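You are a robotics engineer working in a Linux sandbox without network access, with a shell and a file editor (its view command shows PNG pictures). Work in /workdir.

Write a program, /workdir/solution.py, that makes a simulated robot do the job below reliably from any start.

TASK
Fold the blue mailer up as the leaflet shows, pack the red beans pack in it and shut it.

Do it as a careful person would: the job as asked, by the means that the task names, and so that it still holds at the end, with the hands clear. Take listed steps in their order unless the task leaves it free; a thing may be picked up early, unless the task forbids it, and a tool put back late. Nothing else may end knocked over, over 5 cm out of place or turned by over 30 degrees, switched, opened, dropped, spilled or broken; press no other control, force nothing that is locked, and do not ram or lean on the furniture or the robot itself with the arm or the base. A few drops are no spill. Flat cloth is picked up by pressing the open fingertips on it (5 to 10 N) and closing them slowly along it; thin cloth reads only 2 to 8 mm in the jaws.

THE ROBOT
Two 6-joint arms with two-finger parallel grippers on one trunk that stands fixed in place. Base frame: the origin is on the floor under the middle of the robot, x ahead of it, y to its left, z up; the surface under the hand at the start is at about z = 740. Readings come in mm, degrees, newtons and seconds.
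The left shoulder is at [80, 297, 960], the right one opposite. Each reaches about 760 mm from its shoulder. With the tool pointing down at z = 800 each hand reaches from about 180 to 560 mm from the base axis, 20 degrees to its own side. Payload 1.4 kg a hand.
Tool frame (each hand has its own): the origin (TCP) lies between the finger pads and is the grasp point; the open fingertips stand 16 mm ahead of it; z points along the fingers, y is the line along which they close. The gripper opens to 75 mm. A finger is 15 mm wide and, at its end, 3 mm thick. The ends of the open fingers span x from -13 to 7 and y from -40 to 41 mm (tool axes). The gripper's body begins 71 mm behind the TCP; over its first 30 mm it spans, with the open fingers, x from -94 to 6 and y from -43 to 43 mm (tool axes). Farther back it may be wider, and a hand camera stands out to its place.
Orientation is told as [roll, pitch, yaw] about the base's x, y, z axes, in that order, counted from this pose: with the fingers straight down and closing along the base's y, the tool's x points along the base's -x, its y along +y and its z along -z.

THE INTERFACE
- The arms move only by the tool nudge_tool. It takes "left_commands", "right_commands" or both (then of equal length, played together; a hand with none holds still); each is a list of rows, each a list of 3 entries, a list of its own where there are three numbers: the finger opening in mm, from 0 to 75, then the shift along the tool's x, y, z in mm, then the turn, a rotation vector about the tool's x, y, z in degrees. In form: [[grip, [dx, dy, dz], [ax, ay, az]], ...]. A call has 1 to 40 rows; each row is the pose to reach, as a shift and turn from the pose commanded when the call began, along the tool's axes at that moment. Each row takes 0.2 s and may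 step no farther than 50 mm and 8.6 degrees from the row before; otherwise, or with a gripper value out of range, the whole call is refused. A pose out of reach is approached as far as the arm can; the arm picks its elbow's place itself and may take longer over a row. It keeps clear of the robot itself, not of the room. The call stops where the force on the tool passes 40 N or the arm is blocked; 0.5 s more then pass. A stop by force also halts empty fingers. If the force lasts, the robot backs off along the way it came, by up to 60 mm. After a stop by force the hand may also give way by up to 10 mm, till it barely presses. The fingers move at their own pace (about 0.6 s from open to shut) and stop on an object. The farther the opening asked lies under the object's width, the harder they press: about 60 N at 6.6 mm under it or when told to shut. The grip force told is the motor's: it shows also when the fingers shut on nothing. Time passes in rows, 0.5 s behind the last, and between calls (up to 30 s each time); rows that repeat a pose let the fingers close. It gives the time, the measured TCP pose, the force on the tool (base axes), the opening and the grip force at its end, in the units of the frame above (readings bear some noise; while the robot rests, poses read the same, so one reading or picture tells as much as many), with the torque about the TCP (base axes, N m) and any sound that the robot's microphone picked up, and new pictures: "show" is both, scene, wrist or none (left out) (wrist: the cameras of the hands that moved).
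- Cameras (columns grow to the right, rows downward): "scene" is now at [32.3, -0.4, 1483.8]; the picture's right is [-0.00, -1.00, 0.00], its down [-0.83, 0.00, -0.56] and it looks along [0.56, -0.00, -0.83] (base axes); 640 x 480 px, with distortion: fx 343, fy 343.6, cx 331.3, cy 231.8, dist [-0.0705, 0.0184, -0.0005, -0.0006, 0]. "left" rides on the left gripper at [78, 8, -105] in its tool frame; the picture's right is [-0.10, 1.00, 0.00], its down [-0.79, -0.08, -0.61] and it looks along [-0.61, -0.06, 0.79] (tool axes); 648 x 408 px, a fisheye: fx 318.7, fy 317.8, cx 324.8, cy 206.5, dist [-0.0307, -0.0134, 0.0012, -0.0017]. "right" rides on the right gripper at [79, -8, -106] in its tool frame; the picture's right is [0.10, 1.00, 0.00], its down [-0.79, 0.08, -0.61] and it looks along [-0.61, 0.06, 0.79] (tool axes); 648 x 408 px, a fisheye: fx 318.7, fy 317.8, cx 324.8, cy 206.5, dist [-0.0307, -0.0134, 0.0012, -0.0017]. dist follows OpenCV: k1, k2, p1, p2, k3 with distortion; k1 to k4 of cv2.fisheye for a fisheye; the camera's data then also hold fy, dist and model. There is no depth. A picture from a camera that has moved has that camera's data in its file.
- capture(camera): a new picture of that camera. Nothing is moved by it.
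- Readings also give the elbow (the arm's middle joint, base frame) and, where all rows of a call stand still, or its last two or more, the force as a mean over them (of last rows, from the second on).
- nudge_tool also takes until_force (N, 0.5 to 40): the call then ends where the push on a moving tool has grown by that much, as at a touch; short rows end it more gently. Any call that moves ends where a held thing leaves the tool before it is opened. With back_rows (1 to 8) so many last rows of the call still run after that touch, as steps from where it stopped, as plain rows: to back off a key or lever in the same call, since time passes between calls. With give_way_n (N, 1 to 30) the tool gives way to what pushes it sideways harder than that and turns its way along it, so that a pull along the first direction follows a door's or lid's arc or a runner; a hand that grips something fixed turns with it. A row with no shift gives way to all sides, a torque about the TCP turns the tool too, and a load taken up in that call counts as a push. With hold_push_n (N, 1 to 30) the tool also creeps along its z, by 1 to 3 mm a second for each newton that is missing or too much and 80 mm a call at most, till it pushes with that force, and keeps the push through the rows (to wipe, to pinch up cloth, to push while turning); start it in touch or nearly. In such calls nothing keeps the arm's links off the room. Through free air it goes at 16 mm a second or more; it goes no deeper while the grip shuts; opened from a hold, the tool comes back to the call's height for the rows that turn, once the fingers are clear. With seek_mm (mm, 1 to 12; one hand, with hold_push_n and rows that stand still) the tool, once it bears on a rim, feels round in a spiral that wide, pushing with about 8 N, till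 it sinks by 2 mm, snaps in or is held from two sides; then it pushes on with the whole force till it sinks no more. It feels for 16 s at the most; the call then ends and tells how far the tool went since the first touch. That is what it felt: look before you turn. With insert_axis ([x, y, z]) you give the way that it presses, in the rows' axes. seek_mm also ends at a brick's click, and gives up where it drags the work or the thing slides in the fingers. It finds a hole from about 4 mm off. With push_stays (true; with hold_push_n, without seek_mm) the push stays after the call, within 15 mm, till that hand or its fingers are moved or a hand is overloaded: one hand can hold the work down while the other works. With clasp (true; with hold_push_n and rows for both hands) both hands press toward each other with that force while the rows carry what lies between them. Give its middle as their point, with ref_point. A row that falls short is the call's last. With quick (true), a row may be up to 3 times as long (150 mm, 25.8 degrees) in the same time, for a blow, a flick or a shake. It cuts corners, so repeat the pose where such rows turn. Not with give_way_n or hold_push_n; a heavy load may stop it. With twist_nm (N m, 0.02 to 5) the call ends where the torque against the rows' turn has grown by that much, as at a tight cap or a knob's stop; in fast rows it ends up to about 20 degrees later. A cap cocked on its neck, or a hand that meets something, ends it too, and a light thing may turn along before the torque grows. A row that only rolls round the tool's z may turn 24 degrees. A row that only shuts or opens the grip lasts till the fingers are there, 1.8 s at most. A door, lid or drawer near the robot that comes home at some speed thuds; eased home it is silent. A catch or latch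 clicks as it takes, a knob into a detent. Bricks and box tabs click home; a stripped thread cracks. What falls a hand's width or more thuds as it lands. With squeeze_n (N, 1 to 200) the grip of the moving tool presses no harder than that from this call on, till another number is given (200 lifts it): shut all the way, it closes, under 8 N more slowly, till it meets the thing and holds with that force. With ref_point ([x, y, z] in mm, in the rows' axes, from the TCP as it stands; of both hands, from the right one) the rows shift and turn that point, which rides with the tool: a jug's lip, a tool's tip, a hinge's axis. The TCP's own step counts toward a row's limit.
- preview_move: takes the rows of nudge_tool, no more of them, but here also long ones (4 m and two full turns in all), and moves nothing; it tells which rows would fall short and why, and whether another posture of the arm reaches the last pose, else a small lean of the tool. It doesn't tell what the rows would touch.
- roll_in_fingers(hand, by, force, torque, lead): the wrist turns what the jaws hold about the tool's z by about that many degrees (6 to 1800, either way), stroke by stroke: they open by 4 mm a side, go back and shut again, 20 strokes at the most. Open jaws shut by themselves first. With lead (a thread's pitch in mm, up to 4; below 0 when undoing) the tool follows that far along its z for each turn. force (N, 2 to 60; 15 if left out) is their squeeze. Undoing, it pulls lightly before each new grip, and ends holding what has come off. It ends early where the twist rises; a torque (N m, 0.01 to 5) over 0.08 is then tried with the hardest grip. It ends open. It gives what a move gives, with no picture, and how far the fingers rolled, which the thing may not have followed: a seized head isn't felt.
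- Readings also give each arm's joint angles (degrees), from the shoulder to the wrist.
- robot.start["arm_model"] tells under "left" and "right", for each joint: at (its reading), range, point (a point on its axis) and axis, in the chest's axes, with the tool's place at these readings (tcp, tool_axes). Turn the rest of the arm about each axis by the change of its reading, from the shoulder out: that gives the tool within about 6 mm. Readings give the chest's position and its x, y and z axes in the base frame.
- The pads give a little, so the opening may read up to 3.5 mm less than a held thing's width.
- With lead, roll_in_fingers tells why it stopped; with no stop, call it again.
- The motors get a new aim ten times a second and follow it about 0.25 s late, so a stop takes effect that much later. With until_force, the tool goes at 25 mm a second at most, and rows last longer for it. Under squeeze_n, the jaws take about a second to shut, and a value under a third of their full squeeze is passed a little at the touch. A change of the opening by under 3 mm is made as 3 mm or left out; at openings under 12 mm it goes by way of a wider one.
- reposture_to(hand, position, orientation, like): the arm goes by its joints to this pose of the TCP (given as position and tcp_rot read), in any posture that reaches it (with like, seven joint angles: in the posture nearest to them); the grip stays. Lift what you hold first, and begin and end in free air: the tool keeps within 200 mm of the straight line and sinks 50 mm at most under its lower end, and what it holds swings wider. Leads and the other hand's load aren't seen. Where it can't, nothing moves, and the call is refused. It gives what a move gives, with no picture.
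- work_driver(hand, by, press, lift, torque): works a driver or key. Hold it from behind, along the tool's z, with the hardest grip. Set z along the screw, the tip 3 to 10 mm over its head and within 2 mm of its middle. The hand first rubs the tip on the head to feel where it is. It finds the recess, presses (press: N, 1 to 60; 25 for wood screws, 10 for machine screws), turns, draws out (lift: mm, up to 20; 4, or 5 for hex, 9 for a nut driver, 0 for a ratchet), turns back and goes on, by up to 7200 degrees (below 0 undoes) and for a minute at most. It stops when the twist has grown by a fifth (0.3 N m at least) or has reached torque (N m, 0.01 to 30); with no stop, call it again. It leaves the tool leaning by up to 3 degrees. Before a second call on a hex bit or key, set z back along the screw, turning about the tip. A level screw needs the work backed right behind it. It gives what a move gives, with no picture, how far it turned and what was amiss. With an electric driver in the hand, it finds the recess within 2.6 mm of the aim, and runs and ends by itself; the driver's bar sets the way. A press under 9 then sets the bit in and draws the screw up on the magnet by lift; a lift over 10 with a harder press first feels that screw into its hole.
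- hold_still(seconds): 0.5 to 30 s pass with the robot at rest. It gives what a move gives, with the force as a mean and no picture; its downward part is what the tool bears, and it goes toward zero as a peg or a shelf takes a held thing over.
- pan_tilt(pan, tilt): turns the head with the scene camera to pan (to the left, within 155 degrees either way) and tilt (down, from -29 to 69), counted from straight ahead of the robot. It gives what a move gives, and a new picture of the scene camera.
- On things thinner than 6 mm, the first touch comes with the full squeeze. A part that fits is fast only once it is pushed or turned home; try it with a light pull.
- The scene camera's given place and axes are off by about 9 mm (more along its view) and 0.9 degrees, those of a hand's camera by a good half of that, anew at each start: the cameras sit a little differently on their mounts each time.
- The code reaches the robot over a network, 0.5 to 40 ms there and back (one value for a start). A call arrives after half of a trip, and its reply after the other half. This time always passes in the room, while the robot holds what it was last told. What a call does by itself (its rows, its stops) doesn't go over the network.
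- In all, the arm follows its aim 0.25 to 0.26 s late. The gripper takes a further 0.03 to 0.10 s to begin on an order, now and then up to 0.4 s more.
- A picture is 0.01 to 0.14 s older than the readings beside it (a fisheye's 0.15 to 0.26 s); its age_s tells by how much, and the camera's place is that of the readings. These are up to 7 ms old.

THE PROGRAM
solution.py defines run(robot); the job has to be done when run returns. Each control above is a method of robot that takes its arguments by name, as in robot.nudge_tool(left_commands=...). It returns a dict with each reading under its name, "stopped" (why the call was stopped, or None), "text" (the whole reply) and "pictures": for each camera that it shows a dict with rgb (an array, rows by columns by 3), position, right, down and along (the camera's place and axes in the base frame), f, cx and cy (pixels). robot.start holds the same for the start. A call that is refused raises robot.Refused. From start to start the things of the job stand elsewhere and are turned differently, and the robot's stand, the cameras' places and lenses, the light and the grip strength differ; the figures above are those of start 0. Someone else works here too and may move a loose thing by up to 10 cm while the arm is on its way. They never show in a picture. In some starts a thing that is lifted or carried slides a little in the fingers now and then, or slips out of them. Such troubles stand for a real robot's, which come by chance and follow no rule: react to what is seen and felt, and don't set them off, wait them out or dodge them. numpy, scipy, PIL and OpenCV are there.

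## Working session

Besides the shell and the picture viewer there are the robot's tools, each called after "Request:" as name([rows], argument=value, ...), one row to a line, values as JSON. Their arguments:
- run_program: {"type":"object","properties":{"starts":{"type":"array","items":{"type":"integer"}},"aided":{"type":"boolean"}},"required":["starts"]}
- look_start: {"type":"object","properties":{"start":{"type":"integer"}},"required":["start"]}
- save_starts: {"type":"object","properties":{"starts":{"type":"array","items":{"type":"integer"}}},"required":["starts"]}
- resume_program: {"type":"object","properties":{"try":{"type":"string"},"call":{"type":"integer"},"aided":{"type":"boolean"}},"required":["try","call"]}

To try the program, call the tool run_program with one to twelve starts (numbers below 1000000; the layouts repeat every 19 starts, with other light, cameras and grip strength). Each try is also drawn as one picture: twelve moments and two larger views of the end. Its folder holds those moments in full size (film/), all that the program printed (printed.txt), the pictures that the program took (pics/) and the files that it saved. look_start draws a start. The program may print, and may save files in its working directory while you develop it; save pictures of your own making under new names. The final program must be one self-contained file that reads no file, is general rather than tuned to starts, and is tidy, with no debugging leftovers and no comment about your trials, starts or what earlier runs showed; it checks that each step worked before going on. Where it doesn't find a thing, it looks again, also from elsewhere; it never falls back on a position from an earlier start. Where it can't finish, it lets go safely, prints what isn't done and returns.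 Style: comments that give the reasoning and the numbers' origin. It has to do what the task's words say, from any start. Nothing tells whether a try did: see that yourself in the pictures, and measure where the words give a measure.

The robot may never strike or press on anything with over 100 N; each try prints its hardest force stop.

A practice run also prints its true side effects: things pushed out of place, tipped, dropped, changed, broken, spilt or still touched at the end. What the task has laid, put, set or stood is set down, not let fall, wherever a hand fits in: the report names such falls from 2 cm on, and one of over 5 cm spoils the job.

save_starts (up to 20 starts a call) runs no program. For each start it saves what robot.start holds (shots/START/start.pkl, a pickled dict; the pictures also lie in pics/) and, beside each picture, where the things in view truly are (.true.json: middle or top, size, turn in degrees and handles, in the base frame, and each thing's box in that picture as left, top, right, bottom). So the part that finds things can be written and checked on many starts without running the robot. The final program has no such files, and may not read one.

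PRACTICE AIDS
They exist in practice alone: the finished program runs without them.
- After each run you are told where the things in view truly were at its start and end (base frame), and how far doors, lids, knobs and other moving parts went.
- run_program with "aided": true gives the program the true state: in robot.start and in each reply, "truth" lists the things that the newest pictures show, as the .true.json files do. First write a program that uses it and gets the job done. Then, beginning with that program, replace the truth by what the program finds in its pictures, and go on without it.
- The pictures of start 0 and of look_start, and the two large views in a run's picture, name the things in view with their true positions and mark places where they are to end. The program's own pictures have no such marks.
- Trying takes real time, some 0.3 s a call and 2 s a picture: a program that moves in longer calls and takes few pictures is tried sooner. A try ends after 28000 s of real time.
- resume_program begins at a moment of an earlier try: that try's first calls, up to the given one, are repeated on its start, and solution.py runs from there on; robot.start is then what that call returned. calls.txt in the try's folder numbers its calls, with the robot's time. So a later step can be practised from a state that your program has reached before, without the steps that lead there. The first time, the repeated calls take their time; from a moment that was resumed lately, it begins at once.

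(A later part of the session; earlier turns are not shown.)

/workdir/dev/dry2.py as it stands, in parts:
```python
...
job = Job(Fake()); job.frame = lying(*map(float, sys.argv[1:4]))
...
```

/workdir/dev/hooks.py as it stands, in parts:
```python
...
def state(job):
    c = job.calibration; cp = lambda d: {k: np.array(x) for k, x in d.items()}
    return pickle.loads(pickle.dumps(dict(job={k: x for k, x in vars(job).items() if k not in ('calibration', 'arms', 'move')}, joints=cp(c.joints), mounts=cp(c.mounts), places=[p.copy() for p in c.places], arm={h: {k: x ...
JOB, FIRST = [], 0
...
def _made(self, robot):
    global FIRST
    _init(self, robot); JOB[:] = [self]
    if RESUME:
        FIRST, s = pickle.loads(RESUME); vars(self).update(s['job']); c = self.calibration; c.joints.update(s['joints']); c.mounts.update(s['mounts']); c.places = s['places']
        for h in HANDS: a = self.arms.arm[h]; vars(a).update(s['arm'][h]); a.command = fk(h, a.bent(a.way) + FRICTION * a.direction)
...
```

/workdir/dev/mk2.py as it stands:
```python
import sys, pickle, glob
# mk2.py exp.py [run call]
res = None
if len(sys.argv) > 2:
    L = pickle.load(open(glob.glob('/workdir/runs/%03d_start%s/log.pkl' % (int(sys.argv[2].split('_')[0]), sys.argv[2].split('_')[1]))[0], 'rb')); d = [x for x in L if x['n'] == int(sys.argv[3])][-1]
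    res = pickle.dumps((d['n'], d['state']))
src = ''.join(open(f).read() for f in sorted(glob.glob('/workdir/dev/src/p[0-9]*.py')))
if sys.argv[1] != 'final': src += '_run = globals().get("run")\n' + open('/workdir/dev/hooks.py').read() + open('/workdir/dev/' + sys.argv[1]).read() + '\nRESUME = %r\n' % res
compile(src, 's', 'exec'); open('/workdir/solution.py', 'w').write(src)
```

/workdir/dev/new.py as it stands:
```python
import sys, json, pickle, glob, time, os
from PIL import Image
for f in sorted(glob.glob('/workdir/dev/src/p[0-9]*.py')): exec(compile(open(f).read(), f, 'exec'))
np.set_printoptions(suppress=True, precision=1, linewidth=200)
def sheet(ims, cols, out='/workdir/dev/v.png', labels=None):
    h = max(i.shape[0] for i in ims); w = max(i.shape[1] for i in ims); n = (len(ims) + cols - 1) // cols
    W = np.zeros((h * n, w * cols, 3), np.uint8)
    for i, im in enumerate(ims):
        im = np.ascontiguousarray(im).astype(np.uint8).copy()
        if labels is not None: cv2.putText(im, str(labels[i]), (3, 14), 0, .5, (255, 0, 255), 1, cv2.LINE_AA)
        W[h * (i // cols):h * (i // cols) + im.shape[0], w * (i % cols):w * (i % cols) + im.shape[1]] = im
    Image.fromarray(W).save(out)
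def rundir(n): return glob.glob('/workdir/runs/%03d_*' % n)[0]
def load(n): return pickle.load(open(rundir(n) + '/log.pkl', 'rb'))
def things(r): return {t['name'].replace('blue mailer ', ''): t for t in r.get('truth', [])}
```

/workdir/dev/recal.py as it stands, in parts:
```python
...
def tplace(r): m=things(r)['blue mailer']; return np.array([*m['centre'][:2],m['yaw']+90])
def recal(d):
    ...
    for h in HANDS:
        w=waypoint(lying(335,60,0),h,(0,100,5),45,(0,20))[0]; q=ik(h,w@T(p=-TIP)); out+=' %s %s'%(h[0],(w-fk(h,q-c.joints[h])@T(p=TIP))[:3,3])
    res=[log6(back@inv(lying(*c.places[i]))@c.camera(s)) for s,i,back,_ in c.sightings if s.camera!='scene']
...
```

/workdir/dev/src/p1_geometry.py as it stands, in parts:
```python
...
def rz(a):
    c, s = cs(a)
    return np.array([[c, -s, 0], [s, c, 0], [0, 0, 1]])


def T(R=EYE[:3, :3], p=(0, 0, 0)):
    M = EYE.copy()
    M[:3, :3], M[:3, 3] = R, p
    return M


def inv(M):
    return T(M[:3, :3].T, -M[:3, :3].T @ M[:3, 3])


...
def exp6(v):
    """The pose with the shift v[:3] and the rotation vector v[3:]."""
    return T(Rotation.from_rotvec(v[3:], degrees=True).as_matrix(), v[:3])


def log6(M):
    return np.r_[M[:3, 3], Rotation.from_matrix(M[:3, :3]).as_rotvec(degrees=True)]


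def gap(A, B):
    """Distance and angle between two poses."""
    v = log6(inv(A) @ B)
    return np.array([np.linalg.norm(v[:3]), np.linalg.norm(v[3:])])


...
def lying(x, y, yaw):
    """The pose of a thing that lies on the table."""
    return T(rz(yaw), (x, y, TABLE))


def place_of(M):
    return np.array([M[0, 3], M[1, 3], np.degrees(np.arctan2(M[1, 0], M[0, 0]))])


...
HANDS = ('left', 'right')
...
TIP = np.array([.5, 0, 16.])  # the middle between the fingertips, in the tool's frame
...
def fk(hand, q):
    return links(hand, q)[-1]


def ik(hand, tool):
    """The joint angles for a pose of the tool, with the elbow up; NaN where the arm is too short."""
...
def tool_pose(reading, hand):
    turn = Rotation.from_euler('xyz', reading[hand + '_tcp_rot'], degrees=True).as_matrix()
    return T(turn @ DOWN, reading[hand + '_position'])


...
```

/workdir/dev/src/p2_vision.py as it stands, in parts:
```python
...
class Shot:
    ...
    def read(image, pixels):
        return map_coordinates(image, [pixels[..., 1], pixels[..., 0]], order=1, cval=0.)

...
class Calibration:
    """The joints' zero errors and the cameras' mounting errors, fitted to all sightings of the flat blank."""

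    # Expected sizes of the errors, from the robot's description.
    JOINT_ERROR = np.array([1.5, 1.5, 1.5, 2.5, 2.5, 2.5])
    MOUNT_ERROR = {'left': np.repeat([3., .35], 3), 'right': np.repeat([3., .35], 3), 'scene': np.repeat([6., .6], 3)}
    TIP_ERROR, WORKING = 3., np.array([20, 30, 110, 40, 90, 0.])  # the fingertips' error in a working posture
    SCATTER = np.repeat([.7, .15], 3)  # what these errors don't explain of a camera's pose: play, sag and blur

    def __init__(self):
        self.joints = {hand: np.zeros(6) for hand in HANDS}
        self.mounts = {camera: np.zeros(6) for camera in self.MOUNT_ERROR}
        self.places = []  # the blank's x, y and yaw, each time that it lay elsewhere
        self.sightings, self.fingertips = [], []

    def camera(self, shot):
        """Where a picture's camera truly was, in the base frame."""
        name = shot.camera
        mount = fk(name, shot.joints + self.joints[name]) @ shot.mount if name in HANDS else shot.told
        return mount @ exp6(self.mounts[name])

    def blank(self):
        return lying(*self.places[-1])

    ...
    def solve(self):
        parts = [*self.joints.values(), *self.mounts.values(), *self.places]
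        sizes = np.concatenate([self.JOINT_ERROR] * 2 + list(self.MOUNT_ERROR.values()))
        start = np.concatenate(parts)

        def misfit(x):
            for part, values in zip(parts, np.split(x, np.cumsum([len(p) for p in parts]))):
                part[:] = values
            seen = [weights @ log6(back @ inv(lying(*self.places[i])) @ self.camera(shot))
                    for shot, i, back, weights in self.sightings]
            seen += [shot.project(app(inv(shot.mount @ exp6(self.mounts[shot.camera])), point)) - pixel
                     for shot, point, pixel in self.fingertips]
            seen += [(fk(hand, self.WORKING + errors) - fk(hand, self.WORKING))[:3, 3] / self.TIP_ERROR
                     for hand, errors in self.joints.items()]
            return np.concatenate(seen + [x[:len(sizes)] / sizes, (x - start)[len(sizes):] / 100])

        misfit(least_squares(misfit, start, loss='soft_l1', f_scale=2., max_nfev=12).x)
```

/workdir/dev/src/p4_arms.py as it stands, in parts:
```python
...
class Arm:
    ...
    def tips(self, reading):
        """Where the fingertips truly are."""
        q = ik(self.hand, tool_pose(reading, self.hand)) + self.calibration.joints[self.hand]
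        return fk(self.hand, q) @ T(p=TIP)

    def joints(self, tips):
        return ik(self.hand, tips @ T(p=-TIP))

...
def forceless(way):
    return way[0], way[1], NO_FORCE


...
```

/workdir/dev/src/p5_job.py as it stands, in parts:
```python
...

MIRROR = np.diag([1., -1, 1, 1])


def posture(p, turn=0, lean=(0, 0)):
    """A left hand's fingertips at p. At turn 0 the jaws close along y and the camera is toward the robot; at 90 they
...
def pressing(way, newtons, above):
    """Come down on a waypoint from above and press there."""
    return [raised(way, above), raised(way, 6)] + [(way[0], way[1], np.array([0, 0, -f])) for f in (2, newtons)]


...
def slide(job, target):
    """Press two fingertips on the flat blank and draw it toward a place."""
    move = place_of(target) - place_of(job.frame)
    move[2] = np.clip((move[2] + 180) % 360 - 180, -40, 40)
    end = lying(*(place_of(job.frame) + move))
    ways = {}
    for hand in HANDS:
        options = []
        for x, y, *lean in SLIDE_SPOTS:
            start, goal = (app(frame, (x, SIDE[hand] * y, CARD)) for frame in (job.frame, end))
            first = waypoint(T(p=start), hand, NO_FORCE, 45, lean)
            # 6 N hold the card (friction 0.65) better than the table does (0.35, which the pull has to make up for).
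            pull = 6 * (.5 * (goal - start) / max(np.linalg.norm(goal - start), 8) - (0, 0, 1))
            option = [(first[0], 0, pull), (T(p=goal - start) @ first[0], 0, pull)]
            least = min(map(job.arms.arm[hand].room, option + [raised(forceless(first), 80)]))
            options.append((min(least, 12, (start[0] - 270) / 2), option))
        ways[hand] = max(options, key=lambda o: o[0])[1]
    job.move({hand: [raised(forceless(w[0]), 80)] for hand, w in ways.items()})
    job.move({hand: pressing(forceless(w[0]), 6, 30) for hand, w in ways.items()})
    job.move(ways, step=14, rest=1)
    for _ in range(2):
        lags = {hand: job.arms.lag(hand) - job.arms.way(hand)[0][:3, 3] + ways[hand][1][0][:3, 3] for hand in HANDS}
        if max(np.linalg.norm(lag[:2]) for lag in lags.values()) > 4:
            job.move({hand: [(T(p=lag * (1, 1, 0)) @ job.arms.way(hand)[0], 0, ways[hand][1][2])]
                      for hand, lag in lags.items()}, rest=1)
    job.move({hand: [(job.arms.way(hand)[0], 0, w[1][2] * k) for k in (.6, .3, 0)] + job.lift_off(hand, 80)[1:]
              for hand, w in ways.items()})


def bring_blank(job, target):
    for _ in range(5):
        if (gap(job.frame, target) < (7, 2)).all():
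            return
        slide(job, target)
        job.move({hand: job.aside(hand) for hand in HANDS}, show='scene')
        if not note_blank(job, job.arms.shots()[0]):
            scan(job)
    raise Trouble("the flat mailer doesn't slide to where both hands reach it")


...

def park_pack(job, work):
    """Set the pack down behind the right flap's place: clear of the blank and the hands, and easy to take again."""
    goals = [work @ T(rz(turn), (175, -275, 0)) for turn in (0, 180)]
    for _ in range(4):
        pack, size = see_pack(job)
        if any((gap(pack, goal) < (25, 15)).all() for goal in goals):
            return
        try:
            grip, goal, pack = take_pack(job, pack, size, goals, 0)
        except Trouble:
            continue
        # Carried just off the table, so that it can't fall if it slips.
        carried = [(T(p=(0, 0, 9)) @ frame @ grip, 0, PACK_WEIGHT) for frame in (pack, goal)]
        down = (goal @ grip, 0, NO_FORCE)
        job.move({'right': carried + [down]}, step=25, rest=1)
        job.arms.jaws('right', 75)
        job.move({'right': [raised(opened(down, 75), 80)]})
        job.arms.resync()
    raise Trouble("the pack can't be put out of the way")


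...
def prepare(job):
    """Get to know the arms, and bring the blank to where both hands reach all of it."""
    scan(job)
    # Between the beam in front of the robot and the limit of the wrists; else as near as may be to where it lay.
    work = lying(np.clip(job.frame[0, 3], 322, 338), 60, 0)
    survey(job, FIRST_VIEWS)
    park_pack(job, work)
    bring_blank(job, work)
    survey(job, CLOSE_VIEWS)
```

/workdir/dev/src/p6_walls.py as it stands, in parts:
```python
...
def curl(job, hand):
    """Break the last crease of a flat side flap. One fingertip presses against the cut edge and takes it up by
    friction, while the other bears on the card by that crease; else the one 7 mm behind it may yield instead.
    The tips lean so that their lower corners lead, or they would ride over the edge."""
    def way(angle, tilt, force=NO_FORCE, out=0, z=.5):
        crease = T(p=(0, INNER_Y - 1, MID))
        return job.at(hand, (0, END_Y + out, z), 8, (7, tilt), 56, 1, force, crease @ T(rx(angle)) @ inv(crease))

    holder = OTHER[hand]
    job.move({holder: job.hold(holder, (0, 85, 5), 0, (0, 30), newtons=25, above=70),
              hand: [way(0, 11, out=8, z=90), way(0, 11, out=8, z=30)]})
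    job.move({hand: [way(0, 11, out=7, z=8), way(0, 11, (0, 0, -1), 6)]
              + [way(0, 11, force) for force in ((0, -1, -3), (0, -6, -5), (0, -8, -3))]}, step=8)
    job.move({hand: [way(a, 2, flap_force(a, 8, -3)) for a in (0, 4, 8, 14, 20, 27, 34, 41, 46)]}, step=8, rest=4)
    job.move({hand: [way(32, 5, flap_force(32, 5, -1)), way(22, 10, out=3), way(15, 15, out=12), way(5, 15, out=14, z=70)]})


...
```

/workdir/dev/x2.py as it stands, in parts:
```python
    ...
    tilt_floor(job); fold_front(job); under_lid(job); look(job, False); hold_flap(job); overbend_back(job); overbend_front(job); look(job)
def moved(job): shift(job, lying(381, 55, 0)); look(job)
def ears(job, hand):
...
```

```bash
cd /workdir/dev; cat > t.py <<'E'
exec(open('recal.py').read().split("if __name__")[0])
out={}
for d in sorted(glob.glob('/workdir/runs/069_*')+glob.glob('/workdir/runs/070_*')):
    L=pickle.load(open(d+'/log.pkl','rb')); c,_=recal(d)
    tp=[]
    for r in L:
        if 'scene' in r['pictures'] and any(k in r['tag'] for k in ('scan','survey','bring_blank')): tp.append(r)
    truth=[]; last=None
    for r in L:
        if 'blue mailer' in things(r): last=tplace(r)
        if any(r is x for x in tp): truth.append(last)
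    class S: pass
    rows=[dict(cam=s.camera,q=getattr(s,'joints',None),mount=getattr(s,'mount',None),told=s.told,i=i,back=b,W=w) for s,i,b,w in c.sightings]
    tips=[dict(cam=s.camera,mount=s.mount,p=p,px=px,focal=s.focal,centre=s.centre,dist=s.dist,opening=s.opening) for s,p,px in c.fingertips]
    out[d[-7:]]=dict(rows=rows,tips=tips,truth=truth,places=c.places)
pickle.dump(out,open('caldata.pkl','wb'))
E
python3 t.py; cat > cal2.py <<'E'
exec(open('new.py').read())
D=pickle.load(open('caldata.pkl','rb'))
def fit(d,hand,base,extra=0):
    rows=[r for r in d['rows'] if r['cam']==hand]
    def cam(x,r):
        q=r['q']+x[:6]
        if extra==1: q=q+x[18:24]*(r['q']-np.array([20,30,110,40,90,0]))/30
        return exp6(x[12:18]*base)@fk(hand,q)@r['mount']@exp6(x[6:12])
    def res(x): return [log6(r['back']@inv(lying(*(d['truth'][r['i']]+x[24+3*(r['i']>1):27+3*(r['i']>1)])))@cam(x,r)) for r in rows]
    sz=np.r_[[3]*6,[3]*3,[.35]*3,[15]*3,[1]*3,[1]*6,[.3]*6]
    f=least_squares(lambda x:np.r_[np.concatenate([r['W']@e for r,e in zip(rows,res(x))]),x/sz],np.zeros(30))
    return f.cost*2,f.x,np.std(res(f.x),0)
for k,d in D.items():
    for h in HANDS:
        a=fit(d,h,0); b=fit(d,h,np.repeat([1,0],3)); c=fit(d,h,np.ones(6)); e=fit(d,h,0,1)
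        print(k,h[0],'chi %.0f %.0f %.0f %.0f'%(a[0],b[0],c[0],e[0]),'q',a[1][:6],'| q',b[1][:6],'base',b[1][12:15],'mount',b[1][6:9])
E
python3 cal2.py
```

```text
_start1 l chi 68 45 44 45 q [ 0.3 -1.1  1.9 -2.7 -0.3 -1.2] | q [-0.  -0.2  0.6 -2.3 -0.3 -1.2] base [-6.4  0.   1.2] mount [ 3.1  4.9 -5.3]
_start1 r chi 149 51 42 92 q [-0.2  1.2 -1.7  2.8  1.1 -1.8] | q [ 0.2 -0.4  0.7  2.1  1.  -2.2] base [12.   3.5 -2. ] mount [5.3 1.9 0.9]
start12 l chi 33 32 31 24 q [-0.9 -0.1  0.7 -1.  -1.7  0.3] | q [-1.  -0.   0.6 -0.9 -1.7  0.3] base [-0.8 -0.1  0. ] mount [-3.1  2.3 -1. ]
start12 r chi 75 39 28 68 q [-0.8  0.9 -0.9  1.8 -0.3 -0.4] | q [ 0.3  0.1  0.5  1.3 -0.3 -0.2] base [10.9 -3.3 -0.4] mount [5.2 0.2 2.5]
start15 l chi 116 50 50 79 q [-1.3  1.1 -0.9  1.7 -2.1 -1.2] | q [-0.4 -0.   0.5  1.5 -2.1 -1.1] base [ 8.5  5.1 -1.5] mount [-2.8 -4.6 -5.3]
start15 r chi 58 55 33 53 q [-0.1  0.5 -0.2 -0.  -0.6 -3.9] | q [-0.3  0.3  0.3 -0.3 -0.6 -4. ] base [-0.2  1.8  1.5] mount [ 2.   0.1 -1.8]
_start6 l chi 38 36 35 32 q [-0.1  0.1  0.2 -1.2 -0.4 -1.9] | q [-0.2 -0.1  0.1 -0.9 -0.4 -2. ] base [ 0.4 -0.9 -2.3] mount [-0.  -2.7  7. ]
_start6 r chi 84 46 34 37 q [-0.2 -1.   2.1 -1.8 -0.5  2.1] | q [ 0.2  0.4  0.6 -1.9 -0.4  2.5] base [-3.5 -5.6  3.5] mount [-0.9 -4.5 -0. ]
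_start0 l chi 118 71 65 84 q [-0.9  0.9 -0.9  0.7 -0.7  3. ] | q [-0.4 -0.3  0.9  0.1 -0.6  3.1] base [7.3 2.1 0.7] mount [  3.8   0.5 -14.4]
_start0 r chi 94 62 57 87 q [-0.9  1.1 -1.   2.4 -0.2  0.8] | q [-0.   0.2  0.3  1.9 -0.2  1. ] base [10.3 -2.9 -0.5] mount [ 1.1 -2.8  1.5]
start16 l chi 50 41 36 38 q [ 0.4 -0.6  1.4 -1.9  1.8  0.9] | q [ 0.2 -0.2  0.6 -1.5  1.7  0.9] base [-3.  -1.  -0.6] mount [-0.3  1.4  3.9]
start16 r chi 70 65 38 66 q [ 0.3  0.2  0.3 -1.3 -0.2 -5.7] | q [ 0.2 -0.1  1.2 -1.8 -0.2 -5.8] base [1.8 1.3 2.6] mount [ 0.2  1.6 -1.8]
_start2 l chi 227 56 54 175 q [-0.3 -2.4  3.9 -5.5 -1.1  3.2] | q [-0.9 -0.5  0.4 -4.2 -1.1  3.5] base [-15.1  -1.   -1. ] mount [-2.1  0.2 -1. ]
_start2 r chi 66 57 45 58 q [ 0.8  0.7 -0.7  0.5  2.5 -1. ] | q [ 0.9  0.1  0.3  0.2  2.4 -1.1] base [ 4.3  1.4 -0.2] mount [ 3.4 -1.4  6.8]
_start5 l chi 195 18 17 78 q [-2.1  2.3 -4.3  5.6 -1.3  2.2] | q [-0.5 -0.3  3.4  1.  -1.   1.7] base [25.1  2.8  3.9] mount [-0.1 -2.   2.4]
_start5 r chi 53 17 14 36 q [-1.3  2.1 -2.6  4.4 -0.6 -0.4] | q [-0.3  0.8  0.5  2.7 -0.6 -0.5] base [15.9 -1.2  1.8] mount [ 2.2 -0.9  5.1]
_start7 l chi 46 35 34 33 q [ 0.2  0.5 -0.1  0.2  0.9  1.5] | q [ 0.2 -0.2  0.7  0.1  0.9  1.5] base [ 3.6 -0.4 -1.3] mount [2.3 2.7 0. ]
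_start7 r chi 55 41 33 51 q [ 1.2 -0.4  0.8 -2.2  1.9 -1.7] | q [ 0.6 -0.2  0.8 -2.3  1.9 -1.9] base [-4.6  3.1  2.1] mount [-1.7 -1.7 -3.9]
_start9 l chi 67 44 39 61 q [-1.8  0.1  0.4 -0.2 -2.4 -0.3] | q [-1.  -0.5  1.1 -0.2 -2.4 -0.2] base [ 5.6  2.9 -1.5] mount [-0.7 -3.4 -3.5]
_start9 r chi 64 48 40 50 q [ 0.4 -1.2  1.7 -2.5 -0.1  0. ] | q [ 0.1 -0.4  1.  -2.6 -0.1  0.1] base [-4.9 -0.9  3.4] mount [ 4.4 -0.3 -1.6]
```

```bash
cd /workdir/dev; python3 - <<'E'
p='/workdir/dev/src/p2_vision.py'; s=open(p).read()
s=s.replace('''    """The joints' zero errors and the cameras' mounting errors, fitted to all sightings of the flat blank."""''','''    """The joints' zero errors, the shoulders' shifts and the cameras' mounting errors, fitted to all sightings of
    the flat blank."""''')
s=s.replace("""    JOINT_ERROR = np.array([1.5, 1.5, 1.5, 2.5, 2.5, 2.5])
""","""    JOINT_ERROR, SHOULDER_ERROR = np.array([1., 1, 1.5, 2.5, 2.5, 2.5]), np.full(3, 15.)
""")
s=s.replace("""        self.mounts = {camera""","""        self.shoulders = {hand: np.zeros(3) for hand in HANDS}
        self.mounts = {camera""")
s=s.replace('''    def camera(self, shot):
        """Where a picture's camera truly was, in the base frame."""
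        name = shot.camera
        mount = fk(name, shot.joints + self.joints[name]) @ shot.mount if name in HANDS else shot.told
''','''    def tool(self, hand, joints):
        """Where a hand truly is at these readings of its joints."""
        return T(p=self.shoulders[hand]) @ fk(hand, joints + self.joints[hand])

    def camera(self, shot):
        """Where a picture's camera truly was, in the base frame."""
        name = shot.camera
        mount = self.tool(name, shot.joints) @ shot.mount if name in HANDS else shot.told
''')
s=s.replace("parts = [*self.joints.values(), *self.mounts","parts = [*self.joints.values(), *self.shoulders.values(), *self.mounts")
s=s.replace("np.concatenate([self.JOINT_ERROR] * 2 + list(","np.concatenate([self.JOINT_ERROR] * 2 + [self.SHOULDER_ERROR] * 2 + list(")
s=s.replace("""            seen += [(fk(hand, self.WORKING + errors) - fk(hand, self.WORKING))[:3, 3] / self.TIP_ERROR
                     for hand, errors in self.joints.items()]
""","""            seen += [(self.tool(hand, self.WORKING) - fk(hand, self.WORKING))[:3, 3] / self.TIP_ERROR for hand in HANDS]
""")
open(p,'w').write(s)
p='/workdir/dev/src/p4_arms.py'; s=open(p).read()
s=s.replace("""        q = ik(self.hand, tool_pose(reading, self.hand)) + self.calibration.joints[self.hand]
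        return fk(self.hand, q) @ T(p=TIP)
""","""        return self.calibration.tool(self.hand, ik(self.hand, tool_pose(reading, self.hand))) @ T(p=TIP)
""").replace("return ik(self.hand, tips @ T(p=-TIP))","return ik(self.hand, T(p=-self.calibration.shoulders[self.hand]) @ tips @ T(p=-TIP))")
open(p,'w').write(s)
p='/workdir/dev/hooks.py'; s=open(p).read()
s=s.replace("joints=cp(c.joints),","joints=cp(c.joints), shoulders=cp(c.shoulders),").replace("c.joints.update(s['joints']);","c.joints.update(s['joints']); c.shoulders.update(s['shoulders']);")
open(p,'w').write(s)
p='/workdir/dev/recal.py'; s=open(p).read()
s=s.replace("(w-fk(h,q-c.joints[h])@T(p=TIP))[:3,3]","(c.tool(h,q)-fk(h,q))[:3,3]")
open(p,'w').write(s)
E
python3 recal.py
```

```text
_start1 [-1.5  2.1 -0.3] [-1.7  1.8 -0.3] [-1.4  2.1  0.3] [-0.6  1.5  0.4]  l [-1.5  0.2  0.4] r [ 3.2 -3.8 -3.4] scene [-3.7  4.1 20.1  0.1 -0.1  0.5] res [0.5 0.6 0.7 0.2 0.1 0.2] tip 31 [-0. -0.] [1.1 1.7]
start12 [ 0.   2.1 -0.5] [ 0.2  2.1 -0.5] [ 0.2  2.  -0.2] [ 0.1  1.7 -0.1]  l [-0.2  1.6  0.5] r [ 1.4 -4.5 -3.1] scene [-2.3  8.1  8.2  0.9  0.8 -0.3] res [0.6 0.5 0.5 0.2 0.1 0.2] tip 29 [-0.7  0.2] [4.6 2.1]
start15 [ 1.5 -1.5  0.5] [ 1.8 -1.6  0.4] [ 0.7 -1.9  0.1] [ 1.1 -1.7  0.1]  l [-0.6  2.6  0.7] r [ 2.3 -3.1 -3.1] scene [-1.8 10.2  9.1 -0.2  0.1 -0.1] res [0.9 0.7 0.6 0.2 0.1 0.2] tip 28 [1.  0.3] [5.6 2.8]
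_start6 [ 0.5 -0.  -0.2] [ 0.5  0.1 -0.2] [ 0.4  0.5 -0. ] [ 0.4  0.7 -0.1]  l [ 4.1 -0.7 -0.4] r [-5.1  0.8 -0.7] scene [ 0.6 -0.1 -3.5 -0.5 -0.3 -0.7] res [0.7 0.7 0.7 0.2 0.1 0.2] tip 31 [ 0.1 -0.1] [1.5 1.3]
_start0 [-1.8  2.2  0.3] [-1.8  2.4  0.3] [-1.6  1.9  0.4] [-1.6  2.5  0.4]  l [-1.6  4.   0.4] r [-0.2 -6.5 -3. ] scene [ 0.9  1.4 15.9  1.  -0.4  0.3] res [0.7 0.7 0.8 0.2 0.2 0.2] tip 29 [ 0.1 -0. ] [0.9 1. ]
start16 [-1.3 -0.9  0.4] [-1.4 -1.7  0.4] [-1.4 -1.  -0.4] [-1.3 -1.4 -0.3]  l [-1.2 -0.  -0.7] r [ 1.2 -0.4 -2.6] scene [-8.1 -5.5 -4.8  0.2  0.3 -0.8] res [0.8 0.7 0.8 0.2 0.2 0.2] tip 30 [-0.2 -0. ] [2.4 0.9]
_start2 [0.9 3.8 0.4] [1.4 3.  0.4] [ 0.5  3.4 -0.7] [ 1.5  3.4 -0.6]  l [ 0.3 -2.8  2.4] r [ 2.4  1.8 -4. ] scene [ -8.2   5.5 -11.5   0.6   0.2   0.1] res [0.6 0.5 0.7 0.2 0.1 0.2] tip 25 [-0.6  0.1] [3.7 1.9]
_start5 [-2.2 -2.   0.1] [-2.3 -2.4  0.1]  l [-1.2  4.9 -1.4] r [  0.3 -13.   -5.5] scene [-4.4 -1.3 16.   0.2  0.5 -0.6] res [0.9 0.9 0.7 0.1 0.1 0.2] tip 12 [-0.6  0.3] [5.6 2. ]
_start7 [ 1.4 -2.  -0. ] [ 2.1 -2.3  0. ] [ 0.8 -2.   0.2] [ 1.5 -1.5  0.2]  l [-0.6  0.4 -1.4] r [ 2.   2.5 -0.9] scene [-2.1  9.3 -9.2 -0.4  0.7 -0.1] res [0.7 0.5 0.7 0.2 0.1 0.2] tip 28 [-0.  -0.1] [0.9 1.7]
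_start9 [ 0.1 -1.5 -0.1] [ 0.2 -0.7 -0.1] [ 0.7 -0.9 -0.5] [ 1.4 -0.1 -0.5]  l [1.  1.  1.7] r [-1.   2.6  1.1] scene [ 7.7  4.6  0.1 -0.3  0.3  0. ] res [0.7 0.6 0.8 0.1 0.1 0.2] tip 32 [ 0.1 -0.1] [1.4 1.4]
```

```bash
cd /workdir/dev
sed -i "s/'scene': np.repeat(\[6., .6\], 3)}/'scene': np.array([5, 5, 12, .6, .6, .6])}/" src/p2_vision.py
sed -i "s/for a in (0, 4, 8, 14, 20, 27, 34, 41, 46)/for a in (0, 4, 8, 14, 20, 27, 34, 40)/" src/p6_walls.py; python3 mk2.py x2.py
for p in "330 60 0" "340 60 0" "350 60 0" "360 60 0" "345 45 0" "345 75 0" "345 60 4" "345 60 -4" "350 35 0"; do echo "== $p: $(python3 dry2.py $p "curls(job,'right'); curls(job,'left'); walls(job)" | grep -v "^  *\(try\|~\)\|^sim\|^Trace\|module\|move$" | sed 's/File "<string>", //' | tr -s ' \n' ' ')"; done
```

```text
== 330 60 0: fold_front l n53 J14@52 other 57@13 beam 16@16 table 34@42 overbend_front r n31 J47@0 other 148@27 beam 18@11 table 50@19 
== 340 60 0: 
== 350 60 0: 
== 360 60 0: curl r n49 J4@39 other 123@39 beam 112@24 table 16@39 
== 345 45 0: 
== 345 75 0: curl r n49 J3@39 other 118@39 beam 97@24 table 16@39 
== 345 60 4: 
== 345 60 -4: 
== 350 35 0: 
```

```bash
cd /workdir/dev; python3 - <<'E'
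p='src/p5_job.py'; s=open(p).read()
s=s.replace("# 6 N hold the card","# The fingers hold the card").replace("pull = 6 * (.5","pull = 9 * (.45").replace("pressing(forceless(w[0]), 6, 30)","pressing(forceless(w[0]), 9, 30)")
s=s.replace('''def bring_blank(job, target):
    for _ in range(5):
        if (gap(job.frame, target) < (7, 2)).all():
            return
        slide(job, target)
''','''def bring_blank(job):
    for _ in range(6):
        if (abs(place_of(inv(FLAT_PLACE) @ job.frame)) < (8, 14, 4)).all():
            return
        slide(job, FLAT_PLACE)
''')
s=s.replace("def park_pack(job, work):","def park_pack(job):").replace("goals = [work @ T(rz(turn), (175, -275, 0)) for turn in (0, 180)]","goals = [lying(510, -220, turn) for turn in (0, 180)]")
s=s.replace('''    # Between the beam in front of the robot and the limit of the wrists; else as near as may be to where it lay.
    work = lying(np.clip(job.frame[0, 3], 322, 338), 60, 0)
''','').replace("park_pack(job, work)","park_pack(job)").replace("bring_blank(job, work)","bring_blank(job)")
s=s.replace('''MIRROR = np.diag([1., -1, 1, 1])
''','''MIRROR = np.diag([1., -1, 1, 1])
# Where the work is done: between the beam in front of the robot and the limit of its wrists, to about 10 mm.
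FLAT_PLACE, BOX_PLACE = lying(346, 54, 0), lying(379, 55, 0)
''')
open(p,'w').write(s)
E
sed -i "s/lying(381, 55, 0)/BOX_PLACE/" x2.py; python3 mk2.py x2.py
while read s x y w; do echo "start $s $x $y $w: $(python3 dry2.py $x $y $w "
for h in HANDS: a = job.arms.arm[h]; a.way = job.aside(h)[0]; a.command = a.way[0] @ T(p=-TIP)
slide(job, FLAT_PLACE)" | grep -v "^sim\|^  " | tr '\n' ';')"; done < lays.txt | grep -v ": $"; python3 dry2.py 354 68 4 "survey(job, CLOSE_VIEWS) if 0 else 0; curls(job,'right'); curls(job,'left'); walls(job); moved(job); ears(job,'left')"
```

```text
sim 171
curl r n49 J3@39 other 124@39 beam 120@9 table 16@39
```

Request:
run_program(starts=[0,2,5,7,9], aided=true)

```text
start 0: the program ran to its end; ended at 231 s after 79 calls; force stops 0; side effects: none; picture: runs/071_start0/film.png
truly, at the start (base frame, mm): blue mailer middle [393.0, 253.0, 741.0], turned -82.0 degrees; red beans pack middle [492.0, -127.0, 758.0], turned -146.0 degrees; blue mailer inside top [397.0, 253.0, 743.0], turned -82.0 degrees; carrying knob middle [382.0, -341.0, 755.0], turned -90.0 degrees; toothpick cup middle [402.0, -421.0, 774.0], turned -90.0 degrees; blue mailer front wall middle [309.0, 241.0, 741.0], turned to 0.0 degrees (shut 90.0, open 0.0); blue mailer left front ear middle [293.0, 359.0, 741.0], turned to -0.0 degrees (shut 90.0, open 0.0); cayenne shaker middle [472.0, -351.0, 774.0], turned -90.0 degrees; blue mailer right front ear middle [327.0, 123.0, 741.0], turned to -0.0 degrees (shut 90.0, open 0.0); blue mailer left outer wall middle [375.0, 382.0, 741.0], turned to -0.0 degrees (shut 90.0, open 0.0); blue mailer right outer wall middle [411.0, 124.0, 741.0], turned to -0.0 degrees (shut 90.0, open 0.0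); blue mailer back wall middle [478.0, 265.0, 741.0], turned to -0.0 degrees (shut 90.0, open 0.0); blue mailer left wall top middle [370.0, 416.0, 741.0], turned to 0.0 degrees (shut 90.0, open 0.0); blue mailer right wall top middle [416.0, 90.0, 741.0], turned to 0.0 degrees (shut 90.0, open 0.0); salt shaker middle [532.0, -421.0, 774.0], turned -90.0 degrees; blue mailer left back ear middle [460.0, 382.0, 741.0], turned to 0.0 degrees (shut 90.0, open 0.0)
truly, at the end (base frame, mm): blue mailer middle [352.0, 64.0, 742.0], turned -90.0 degrees; red beans pack middle [513.0, -224.0, 758.0], turned 180.0 degrees; blue mailer inside top [356.0, 64.0, 743.0], turned -90.0 degrees; blue mailer right lid wing middle [410.0, -46.0, 857.0], turned to 0.2 degrees (shut 90.0, open 0.0); blue mailer left lid wing middle [409.0, 174.0, 857.0], turned to 0.0 degrees (shut 90.0, open 0.0); blue mailer left inner wall middle [351.0, 254.0, 763.0], turned to 42.2 degrees (shut 90.0, open 0.0); blue mailer right front ear middle [294.0, -55.0, 771.0], turned to -7.1 degrees (shut 90.0, open 0.0); blue mailer left front ear middle [293.0, 182.0, 771.0], turned to -7.0 degrees (shut 90.0, open 0.0); blue mailer right inner wall middle [354.0, -135.0, 748.0], turned to 11.4 degrees (shut 90.0, open 0.0); blue mailer left wall top middle [351.0, 229.0, 742.0], turned to 2.2 degrees (shut 90.0, open 0.0); blue mailer right wall top middle [353.0, -101.0, 742.0], turned to 0.7 degrees (shut 90.0, open 0.0); blue mailer left back ear middle [412.0, 182.0, 771.0], turned to -12.7 degrees (shut 90.0, open 0.0); blue mailer right back ear middle [414.0, -54.0, 771.0], turned to -12.7 degrees (shut 90.0, open 0.0); blue mailer right outer wall middle [353.0, -66.0, 742.0], turned to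 0.0 degrees (shut 90.0, open 0.0); blue mailer left outer wall middle [351.0, 194.0, 742.0], turned to -0.0 degrees (shut 90.0, open 0.0); blue mailer tuck flap middle [410.0, 64.0, 937.0], turned to 0.1 degrees (shut 90.0, open 0.0)
truly, parts that move: blue mailer front wall turns from 90 (shut) to 0 (open) degrees: 0 at the start, 0 to 144.8 on the way, 86.2 at the end; blue mailer left front ear turns from 90 (shut) to 0 (open) degrees: -0 at the start, -18.7 to -0 on the way, -7 at the end; blue mailer right front ear turns from 90 (shut) to 0 (open) degrees: -0 at the start, -18.8 to -0 on the way, -7.1 at the end; blue mailer left outer wall turns from 90 (shut) to 0 (open) degrees: -0 at the start, -0.1 to 5.3 on the way, -0 at the end; blue mailer right outer wall turns from 90 (shut) to 0 (open) degrees: -0 at the start, -0 to 4.9 on the way, 0 at the end; blue mailer back wall turns from 90 (shut) to 0 (open) degrees: -0 at the start, -0 to 148.3 on the way, 87.9 at the end; blue mailer left wall top turns from 90 (shut) to 0 (open) degrees: 0 at the start, 0 to 11.6 on the way, 2.2 at the end; blue mailer right wall top turns from 90 (shut) to 0 (open) degrees: 0 at the start, -0.1 to 9.5 on the way, 0.7 at the end
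TROUBLE check walls 
real 363

start 2: the program ran to its end; ended at 233 s after 83 calls; force stops 0; side effects: none; picture: runs/071_start2/film.png
truly, at the start (base frame, mm): blue mailer middle [304.0, 165.0, 741.0], turned -78.0 degrees; red beans pack middle [460.0, -93.0, 758.0], turned -95.0 degrees; blue mailer inside top [308.0, 166.0, 743.0], turned -78.0 degrees; blue mailer left back ear middle [360.0, 299.0, 741.0], turned to 0.0 degrees (shut 90.0, open 0.0); blue mailer left outer wall middle [276.0, 292.0, 741.0], turned to -0.0 degrees (shut 90.0, open 0.0); blue mailer left wall top middle [268.0, 326.0, 741.0], turned to 0.0 degrees (shut 90.0, open 0.0); blue mailer left lid wing middle [446.0, 309.0, 741.0], turned to 0.0 degrees (shut 90.0, open 0.0); blue mailer left inner wall middle [261.0, 359.0, 741.0], turned to 0.0 degrees (shut 90.0, open 0.0); toothpick cup middle [352.0, -421.0, 774.0], turned -90.0 degrees; carrying knob middle [332.0, -341.0, 755.0], turned -90.0 degrees; blue mailer back wall middle [388.0, 183.0, 741.0], turned to -0.0 degrees (shut 90.0, open 0.0); cayenne shaker middle [422.0, -351.0, 774.0], turned -90.0 degrees; blue mailer lid middle [469.0, 201.0, 741.0], turned to -0.0 degrees (shut 90.0, open 0.0); blue mailer left front ear middle [196.0, 263.0, 741.0], turned to -0.0 degrees (shut 90.0, open 0.0); salt shaker middle [482.0, -421.0, 774.0], turned -90.0 degrees; blue mailer front wall middle [221.0, 146.0, 741.0], turned to 0.0 degrees (shut 90.0, open 0.0)
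truly, at the end (base frame, mm): blue mailer middle [343.0, 62.0, 742.0], turned -88.0 degrees; red beans pack middle [513.0, -222.0, 758.0], turned 180.0 degrees; blue mailer inside top [347.0, 62.0, 743.0], turned -88.0 degrees; blue mailer right lid wing middle [404.0, -46.0, 857.0], turned to 0.5 degrees (shut 90.0, open 0.0); blue mailer left lid wing middle [396.0, 174.0, 857.0], turned to 0.0 degrees (shut 90.0, open 0.0); blue mailer left inner wall middle [336.0, 252.0, 763.0], turned to 41.8 degrees (shut 90.0, open 0.0); blue mailer right front ear middle [290.0, -59.0, 771.0], turned to -0.8 degrees (shut 90.0, open 0.0); blue mailer left front ear middle [282.0, 178.0, 771.0], turned to -0.8 degrees (shut 90.0, open 0.0); blue mailer right inner wall middle [350.0, -137.0, 748.0], turned to 10.9 degrees (shut 90.0, open 0.0); blue mailer left wall top middle [337.0, 227.0, 742.0], turned to 1.6 degrees (shut 90.0, open 0.0); blue mailer right wall top middle [349.0, -103.0, 742.0], turned to 0.7 degrees (shut 90.0, open 0.0); blue mailer right back ear middle [408.0, -54.0, 771.0], turned to -12.4 degrees (shut 90.0, open 0.0); blue mailer left back ear middle [399.0, 182.0, 771.0], turned to -12.4 degrees (shut 90.0, open 0.0); blue mailer right outer wall middle [348.0, -68.0, 742.0], turned to 0.0 degrees (shut 90.0, open 0.0); blue mailer left outer wall middle [338.0, 192.0, 741.0], turned to -0.0 degrees (shut 90.0, open 0.0); blue mailer tuck flap middle [402.0, 64.0, 937.0], turned to 0.1 degrees (shut 90.0, open 0.0)
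truly, parts that move: blue mailer left back ear turns from 90 (shut) to 0 (open) degrees: 0 at the start, -27.8 to 0.1 on the way, -12.4 at the end; blue mailer left outer wall turns from 90 (shut) to 0 (open) degrees: -0 at the start, -0.1 to 6 on the way, -0 at the end; blue mailer left wall top turns from 90 (shut) to 0 (open) degrees: 0 at the start, 0 to 12.4 on the way, 1.6 at the end; blue mailer left lid wing turns from 90 (shut) to 0 (open) degrees: 0 at the start, 0 to 0 on the way, 0 at the end; blue mailer left inner wall turns from 90 (shut) to 0 (open) degrees: 0 at the start, 0 to 77.8 on the way, 41.8 at the end; blue mailer back wall turns from 90 (shut) to 0 (open) degrees: -0 at the start, -0 to 148.2 on the way, 87.6 at the end; blue mailer lid turns from 90 (shut) to 0 (open) degrees: -0 at the start, -0 to 14.6 on the way, 1.5 at the end; blue mailer left front ear turns from 90 (shut) to 0 (open) degrees: -0 at the start, -14.4 to -0 on the way, -0.8 at the end
TROUBLE check walls 
real 363

start 5: the program ran to its end; ended at 247 s after 88 calls; force stops 0; side effects: none; picture: runs/071_start5/film.png
truly, at the start (base frame, mm): blue mailer middle [416.0, 208.0, 741.0], turned -59.0 degrees; red beans pack middle [451.0, -107.0, 758.0], turned 145.0 degrees; blue mailer inside top [419.0, 210.0, 743.0], turned -59.0 degrees; toothpick cup middle [402.0, -421.0, 774.0], turned -90.0 degrees; carrying knob middle [382.0, -341.0, 755.0], turned -90.0 degrees; cayenne shaker middle [472.0, -351.0, 774.0], turned -90.0 degrees; blue mailer left front ear middle [283.0, 267.0, 741.0], turned to -0.0 degrees (shut 90.0, open 0.0); salt shaker middle [532.0, -421.0, 774.0], turned -90.0 degrees; blue mailer left outer wall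 middle [349.0, 320.0, 741.0], turned to -0.0 degrees (shut 90.0, open 0.0); blue mailer left wall top middle [331.0, 350.0, 741.0], turned to 0.0 degrees (shut 90.0, open 0.0); blue mailer left inner wall middle [314.0, 379.0, 741.0], turned to 0.0 degrees (shut 90.0, open 0.0); blue mailer front wall middle [343.0, 164.0, 741.0], turned to 0.0 degrees (shut 90.0, open 0.0); blue mailer left back ear middle [427.0, 353.0, 741.0], turned to 0.0 degrees (shut 90.0, open 0.0); blue mailer back wall middle [489.0, 252.0, 741.0], turned to -0.0 degrees (shut 90.0, open 0.0); blue mailer right front ear middle [404.0, 63.0, 741.0], turned to -0.0 degrees (shut 90.0, open 0.0); blue mailer left lid wing middle [505.0, 390.0, 741.0], turned to 0.0 degrees (shut 90.0, open 0.0)
truly, at the end (base frame, mm): blue mailer middle [355.0, 59.0, 742.0], turned -88.0 degrees; red beans pack middle [510.0, -219.0, 758.0], turned 180.0 degrees; blue mailer inside top [359.0, 59.0, 743.0], turned -88.0 degrees; blue mailer right lid wing middle [417.0, -49.0, 857.0], turned to 0.3 degrees (shut 90.0, open 0.0); blue mailer left lid wing middle [408.0, 171.0, 857.0], turned to 0.0 degrees (shut 90.0, open 0.0); blue mailer left inner wall middle [347.0, 250.0, 762.0], turned to 38.8 degrees (shut 90.0, open 0.0); blue mailer right front ear middle [301.0, -62.0, 771.0], turned to -5.3 degrees (shut 90.0, open 0.0); blue mailer left front ear middle [292.0, 175.0, 771.0], turned to -4.9 degrees (shut 90.0, open 0.0); blue mailer right inner wall middle [363.0, -139.0, 748.0], turned to 10.5 degrees (shut 90.0, open 0.0); blue mailer left wall top middle [349.0, 224.0, 742.0], turned to 2.1 degrees (shut 90.0, open 0.0); blue mailer right wall top middle [362.0, -106.0, 742.0], turned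 to 0.9 degrees (shut 90.0, open 0.0); blue mailer right back ear middle [420.0, -57.0, 771.0], turned to -12.4 degrees (shut 90.0, open 0.0); blue mailer left back ear middle [411.0, 179.0, 771.0], turned to -12.4 degrees (shut 90.0, open 0.0); blue mailer left outer wall middle [350.0, 189.0, 741.0], turned to -0.0 degrees (shut 90.0, open 0.0); blue mailer right outer wall middle [360.0, -71.0, 742.0], turned to 0.0 degrees (shut 90.0, open 0.0); blue mailer tuck flap middle [414.0, 61.0, 937.0], turned to 0.3 degrees (shut 90.0, open 0.0)
truly, parts that move: blue mailer left front ear turns from 90 (shut) to 0 (open) degrees: -0 at the start, -16.5 to -0 on the way, -4.9 at the end; blue mailer left outer wall turns from 90 (shut) to 0 (open) degrees: -0 at the start, -0.1 to 9.9 on the way, -0 at the end; blue mailer left wall top turns from 90 (shut) to 0 (open) degrees: 0 at the start, 0 to 13 on the way, 2.1 at the end; blue mailer left inner wall turns from 90 (shut) to 0 (open) degrees: 0 at the start, 0 to 73.1 on the way, 38.8 at the end; blue mailer front wall turns from 90 (shut) to 0 (open) degrees: 0 at the start, 0 to 143.9 on the way, 85.7 at the end; blue mailer left back ear turns from 90 (shut) to 0 (open) degrees: 0 at the start, -28.3 to 0 on the way, -12.4 at the end; blue mailer back wall turns from 90 (shut) to 0 (open) degrees: -0 at the start, -0 to 148.4 on the way, 87.5 at the end; blue mailer right front ear turns from 90 (shut) to 0 (open) degrees: -0 at the start, -16.6 to -0 on the way, -5.3 at the end
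TROUBLE check walls 
real 379

start 7: the program ran to its end; ended at 233 s after 79 calls; force stops 0; side effects: none; picture: runs/071_start7/film.png
truly, at the start (base frame, mm): blue mailer middle [409.0, 271.0, 741.0], turned -75.0 degrees; red beans pack middle [489.0, -102.0, 758.0], turned 51.0 degrees; blue mailer inside top [413.0, 272.0, 743.0], turned -75.0 degrees; toothpick cup middle [452.0, -371.0, 774.0], turned -90.0 degrees; blue mailer left front ear middle [298.0, 364.0, 741.0], turned to -0.0 degrees (shut 90.0, open 0.0); carrying knob middle [432.0, -291.0, 755.0], turned -90.0 degrees; blue mailer front wall middle [327.0, 249.0, 741.0], turned to 0.0 degrees (shut 90.0, open 0.0); blue mailer left outer wall middle [376.0, 396.0, 741.0], turned to -0.0 degrees (shut 90.0, open 0.0); blue mailer left wall top middle [367.0, 430.0, 741.0], turned to 0.0 degrees (shut 90.0, open 0.0); blue mailer left inner wall middle [358.0, 463.0, 741.0], turned to 0.0 degrees (shut 90.0, open 0.0); cayenne shaker middle [522.0, -301.0, 774.0], turned -90.0 degrees; blue mailer left back ear middle [460.0, 407.0, 741.0], turned to 0.0 degrees (shut 90.0, open 0.0); blue mailer right front ear middle [359.0, 134.0, 741.0], turned to -0.0 degrees (shut 90.0, open 0.0); blue mailer back wall middle [492.0, 293.0, 741.0], turned to -0.0 degrees (shut 90.0, open 0.0); salt shaker middle [582.0, -371.0, 774.0], turned -90.0 degrees; blue mailer right outer wall middle [443.0, 145.0, 741.0], turned to -0.0 degrees (shut 90.0, open 0.0)
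truly, at the end (base frame, mm): blue mailer middle [354.0, 66.0, 742.0], turned -88.0 degrees; red beans pack middle [505.0, -219.0, 758.0], turned 0.0 degrees; blue mailer inside top [358.0, 66.0, 743.0], turned -88.0 degrees; blue mailer left lid wing middle [406.0, 178.0, 857.0], turned to 0.0 degrees (shut 90.0, open 0.0); blue mailer right lid wing middle [415.0, -42.0, 857.0], turned to 0.3 degrees (shut 90.0, open 0.0); blue mailer left inner wall middle [346.0, 256.0, 763.0], turned to 43.2 degrees (shut 90.0, open 0.0); blue mailer right front ear middle [301.0, -55.0, 771.0], turned to -6.2 degrees (shut 90.0, open 0.0); blue mailer left front ear middle [291.0, 182.0, 771.0], turned to -6.2 degrees (shut 90.0, open 0.0); blue mailer right inner wall middle [363.0, -132.0, 748.0], turned to 11.5 degrees (shut 90.0, open 0.0); blue mailer left wall top middle [348.0, 231.0, 742.0], turned to 1.3 degrees (shut 90.0, open 0.0); blue mailer right wall top middle [361.0, -99.0, 742.0], turned to 0.8 degrees (shut 90.0, open 0.0); blue mailer left back ear middle [409.0, 187.0, 771.0], turned to -7.4 degrees (shut 90.0, open 0.0); blue mailer right back ear middle [419.0, -50.0, 771.0], turned to -7.4 degrees (shut 90.0, open 0.0); blue mailer left outer wall middle [349.0, 196.0, 741.0], turned to -0.0 degrees (shut 90.0, open 0.0); blue mailer right outer wall middle [360.0, -64.0, 742.0], turned to 0.0 degrees (shut 90.0, open 0.0); blue mailer tuck flap middle [406.0, 68.0, 937.0], turned to 0.2 degrees (shut 90.0, open 0.0)
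truly, parts that move: blue mailer left front ear turns from 90 (shut) to 0 (open) degrees: -0 at the start, -17.7 to 0.1 on the way, -6.2 at the end; blue mailer front wall turns from 90 (shut) to 0 (open) degrees: 0 at the start, 0 to 144.3 on the way, 85.9 at the end; blue mailer left outer wall turns from 90 (shut) to 0 (open) degrees: -0 at the start, -0.1 to 6.2 on the way, -0 at the end; blue mailer left wall top turns from 90 (shut) to 0 (open) degrees: 0 at the start, 0 to 10 on the way, 1.3 at the end; blue mailer left inner wall turns from 90 (shut) to 0 (open) degrees: 0 at the start, 0 to 80.8 on the way, 43.2 at the end; blue mailer left back ear turns from 90 (shut) to 0 (open) degrees: 0 at the start, -20 to 0.1 on the way, -7.4 at the end; blue mailer right front ear turns from 90 (shut) to 0 (open) degrees: -0 at the start, -17.7 to 0.6 on the way, -6.2 at the end; blue mailer back wall turns from 90 (shut) to 0 (open) degrees: -0 at the start, -0 to 145 on the way, 86 at the end
TROUBLE check walls 
real 363

start 9: the program ran to its end; ended at 240 s after 85 calls; force stops 0; side effects: none; picture: runs/071_start9/film.png
truly, at the start (base frame, mm): blue mailer middle [250.0, 99.0, 741.0], turned -86.0 degrees; red beans pack middle [463.0, -103.0, 758.0], turned 135.0 degrees; blue mailer inside top [254.0, 99.0, 743.0], turned -86.0 degrees; toothpick cup middle [302.0, -471.0, 774.0], turned -90.0 degrees; carrying knob middle [282.0, -391.0, 755.0], turned -90.0 degrees; cayenne shaker middle [372.0, -401.0, 774.0], turned -90.0 degrees; blue mailer left back ear middle [326.0, 223.0, 741.0], turned to 0.0 degrees (shut 90.0, open 0.0); blue mailer left outer wall middle [241.0, 228.0, 741.0], turned to -0.0 degrees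 (shut 90.0, open 0.0); blue mailer left wall top middle [239.0, 263.0, 741.0], turned to 0.0 degrees (shut 90.0, open 0.0); blue mailer left inner wall middle [236.0, 297.0, 741.0], turned to 0.0 degrees (shut 90.0, open 0.0); blue mailer left lid wing middle [412.0, 220.0, 741.0], turned to 0.0 degrees (shut 90.0, open 0.0); salt shaker middle [432.0, -471.0, 774.0], turned -90.0 degrees; blue mailer back wall middle [335.0, 104.0, 741.0], turned to -0.0 degrees (shut 90.0, open 0.0); blue mailer left front ear middle [158.0, 211.0, 741.0], turned to -0.0 degrees (shut 90.0, open 0.0); blue mailer lid middle [419.0, 110.0, 741.0], turned to -0.0 degrees (shut 90.0, open 0.0); blue mailer front wall middle [165.0, 93.0, 741.0], turned to 0.0 degrees (shut 90.0, open 0.0)
truly, at the end (base frame, mm): blue mailer middle [343.0, 56.0, 752.0], turned -89.0 degrees; red beans pack middle [504.0, -219.0, 758.0], turned 1.0 degrees; blue mailer inside top [347.0, 56.0, 753.0], turned -89.0 degrees; blue mailer right front ear middle [293.0, -64.0, 793.0], turned to -7.6 degrees (shut 90.0, open 0.0); blue mailer left front ear middle [288.0, 174.0, 793.0], turned to -7.6 degrees (shut 90.0, open 0.0); blue mailer left inner wall middle [342.0, 248.0, 772.0], turned to 39.6 degrees (shut 90.0, open 0.0); blue mailer right inner wall middle [348.0, -142.0, 758.0], turned to 11.3 degrees (shut 90.0, open 0.0); blue mailer left wall top middle [339.0, 221.0, 752.0], turned to 1.3 degrees (shut 90.0, open 0.0); blue mailer right wall top middle [346.0, -109.0, 752.0], turned to 0.7 degrees (shut 90.0, open 0.0); blue mailer right outer wall middle [345.0, -74.0, 752.0], turned to 0.0 degrees (shut 90.0, open 0.0); blue mailer left outer wall middle [340.0, 186.0, 752.0], turned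 to -0.0 degrees (shut 90.0, open 0.0); blue mailer left back ear middle [423.0, 177.0, 742.0], turned to 0.8 degrees (shut 90.0, open 0.0); blue mailer right back ear middle [428.0, -61.0, 742.0], turned to 0.1 degrees (shut 90.0, open 0.0); blue mailer front wall middle [294.0, 55.0, 793.0], turned to 86.4 degrees (shut 90.0, open 0.0); blue mailer left lid wing middle [509.0, 170.0, 742.0], turned to 0.0 degrees (shut 90.0, open 0.0); blue mailer right lid wing middle [514.0, -51.0, 742.0], turned to 0.2 degrees (shut 90.0, open 0.0)
truly, parts that move: blue mailer left back ear turns from 90 (shut) to 0 (open) degrees: 0 at the start, -1 to 0.8 on the way, 0.8 at the end; blue mailer left outer wall turns from 90 (shut) to 0 (open) degrees: -0 at the start, -0.1 to 9.4 on the way, -0 at the end; blue mailer left wall top turns from 90 (shut) to 0 (open) degrees: 0 at the start, 0 to 11.6 on the way, 1.3 at the end; blue mailer left inner wall turns from 90 (shut) to 0 (open) degrees: 0 at the start, 0 to 74.8 on the way, 39.6 at the end; blue mailer left lid wing turns from 90 (shut) to 0 (open) degrees: 0 at the start, 0 to 0 on the way, 0 at the end; blue mailer back wall turns from 90 (shut) to 0 (open) degrees: -0 at the start, -0 to 56.9 on the way, 11.5 at the end; blue mailer left front ear turns from 90 (shut) to 0 (open) degrees: -0 at the start, -19.7 to -0 on the way, -7.6 at the end; blue mailer lid turns from 90 (shut) to 0 (open) degrees: -0 at the start, -4.1 to 2.2 on the way, -1.4 at the end
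TROUBLE check walls 
real 355
```

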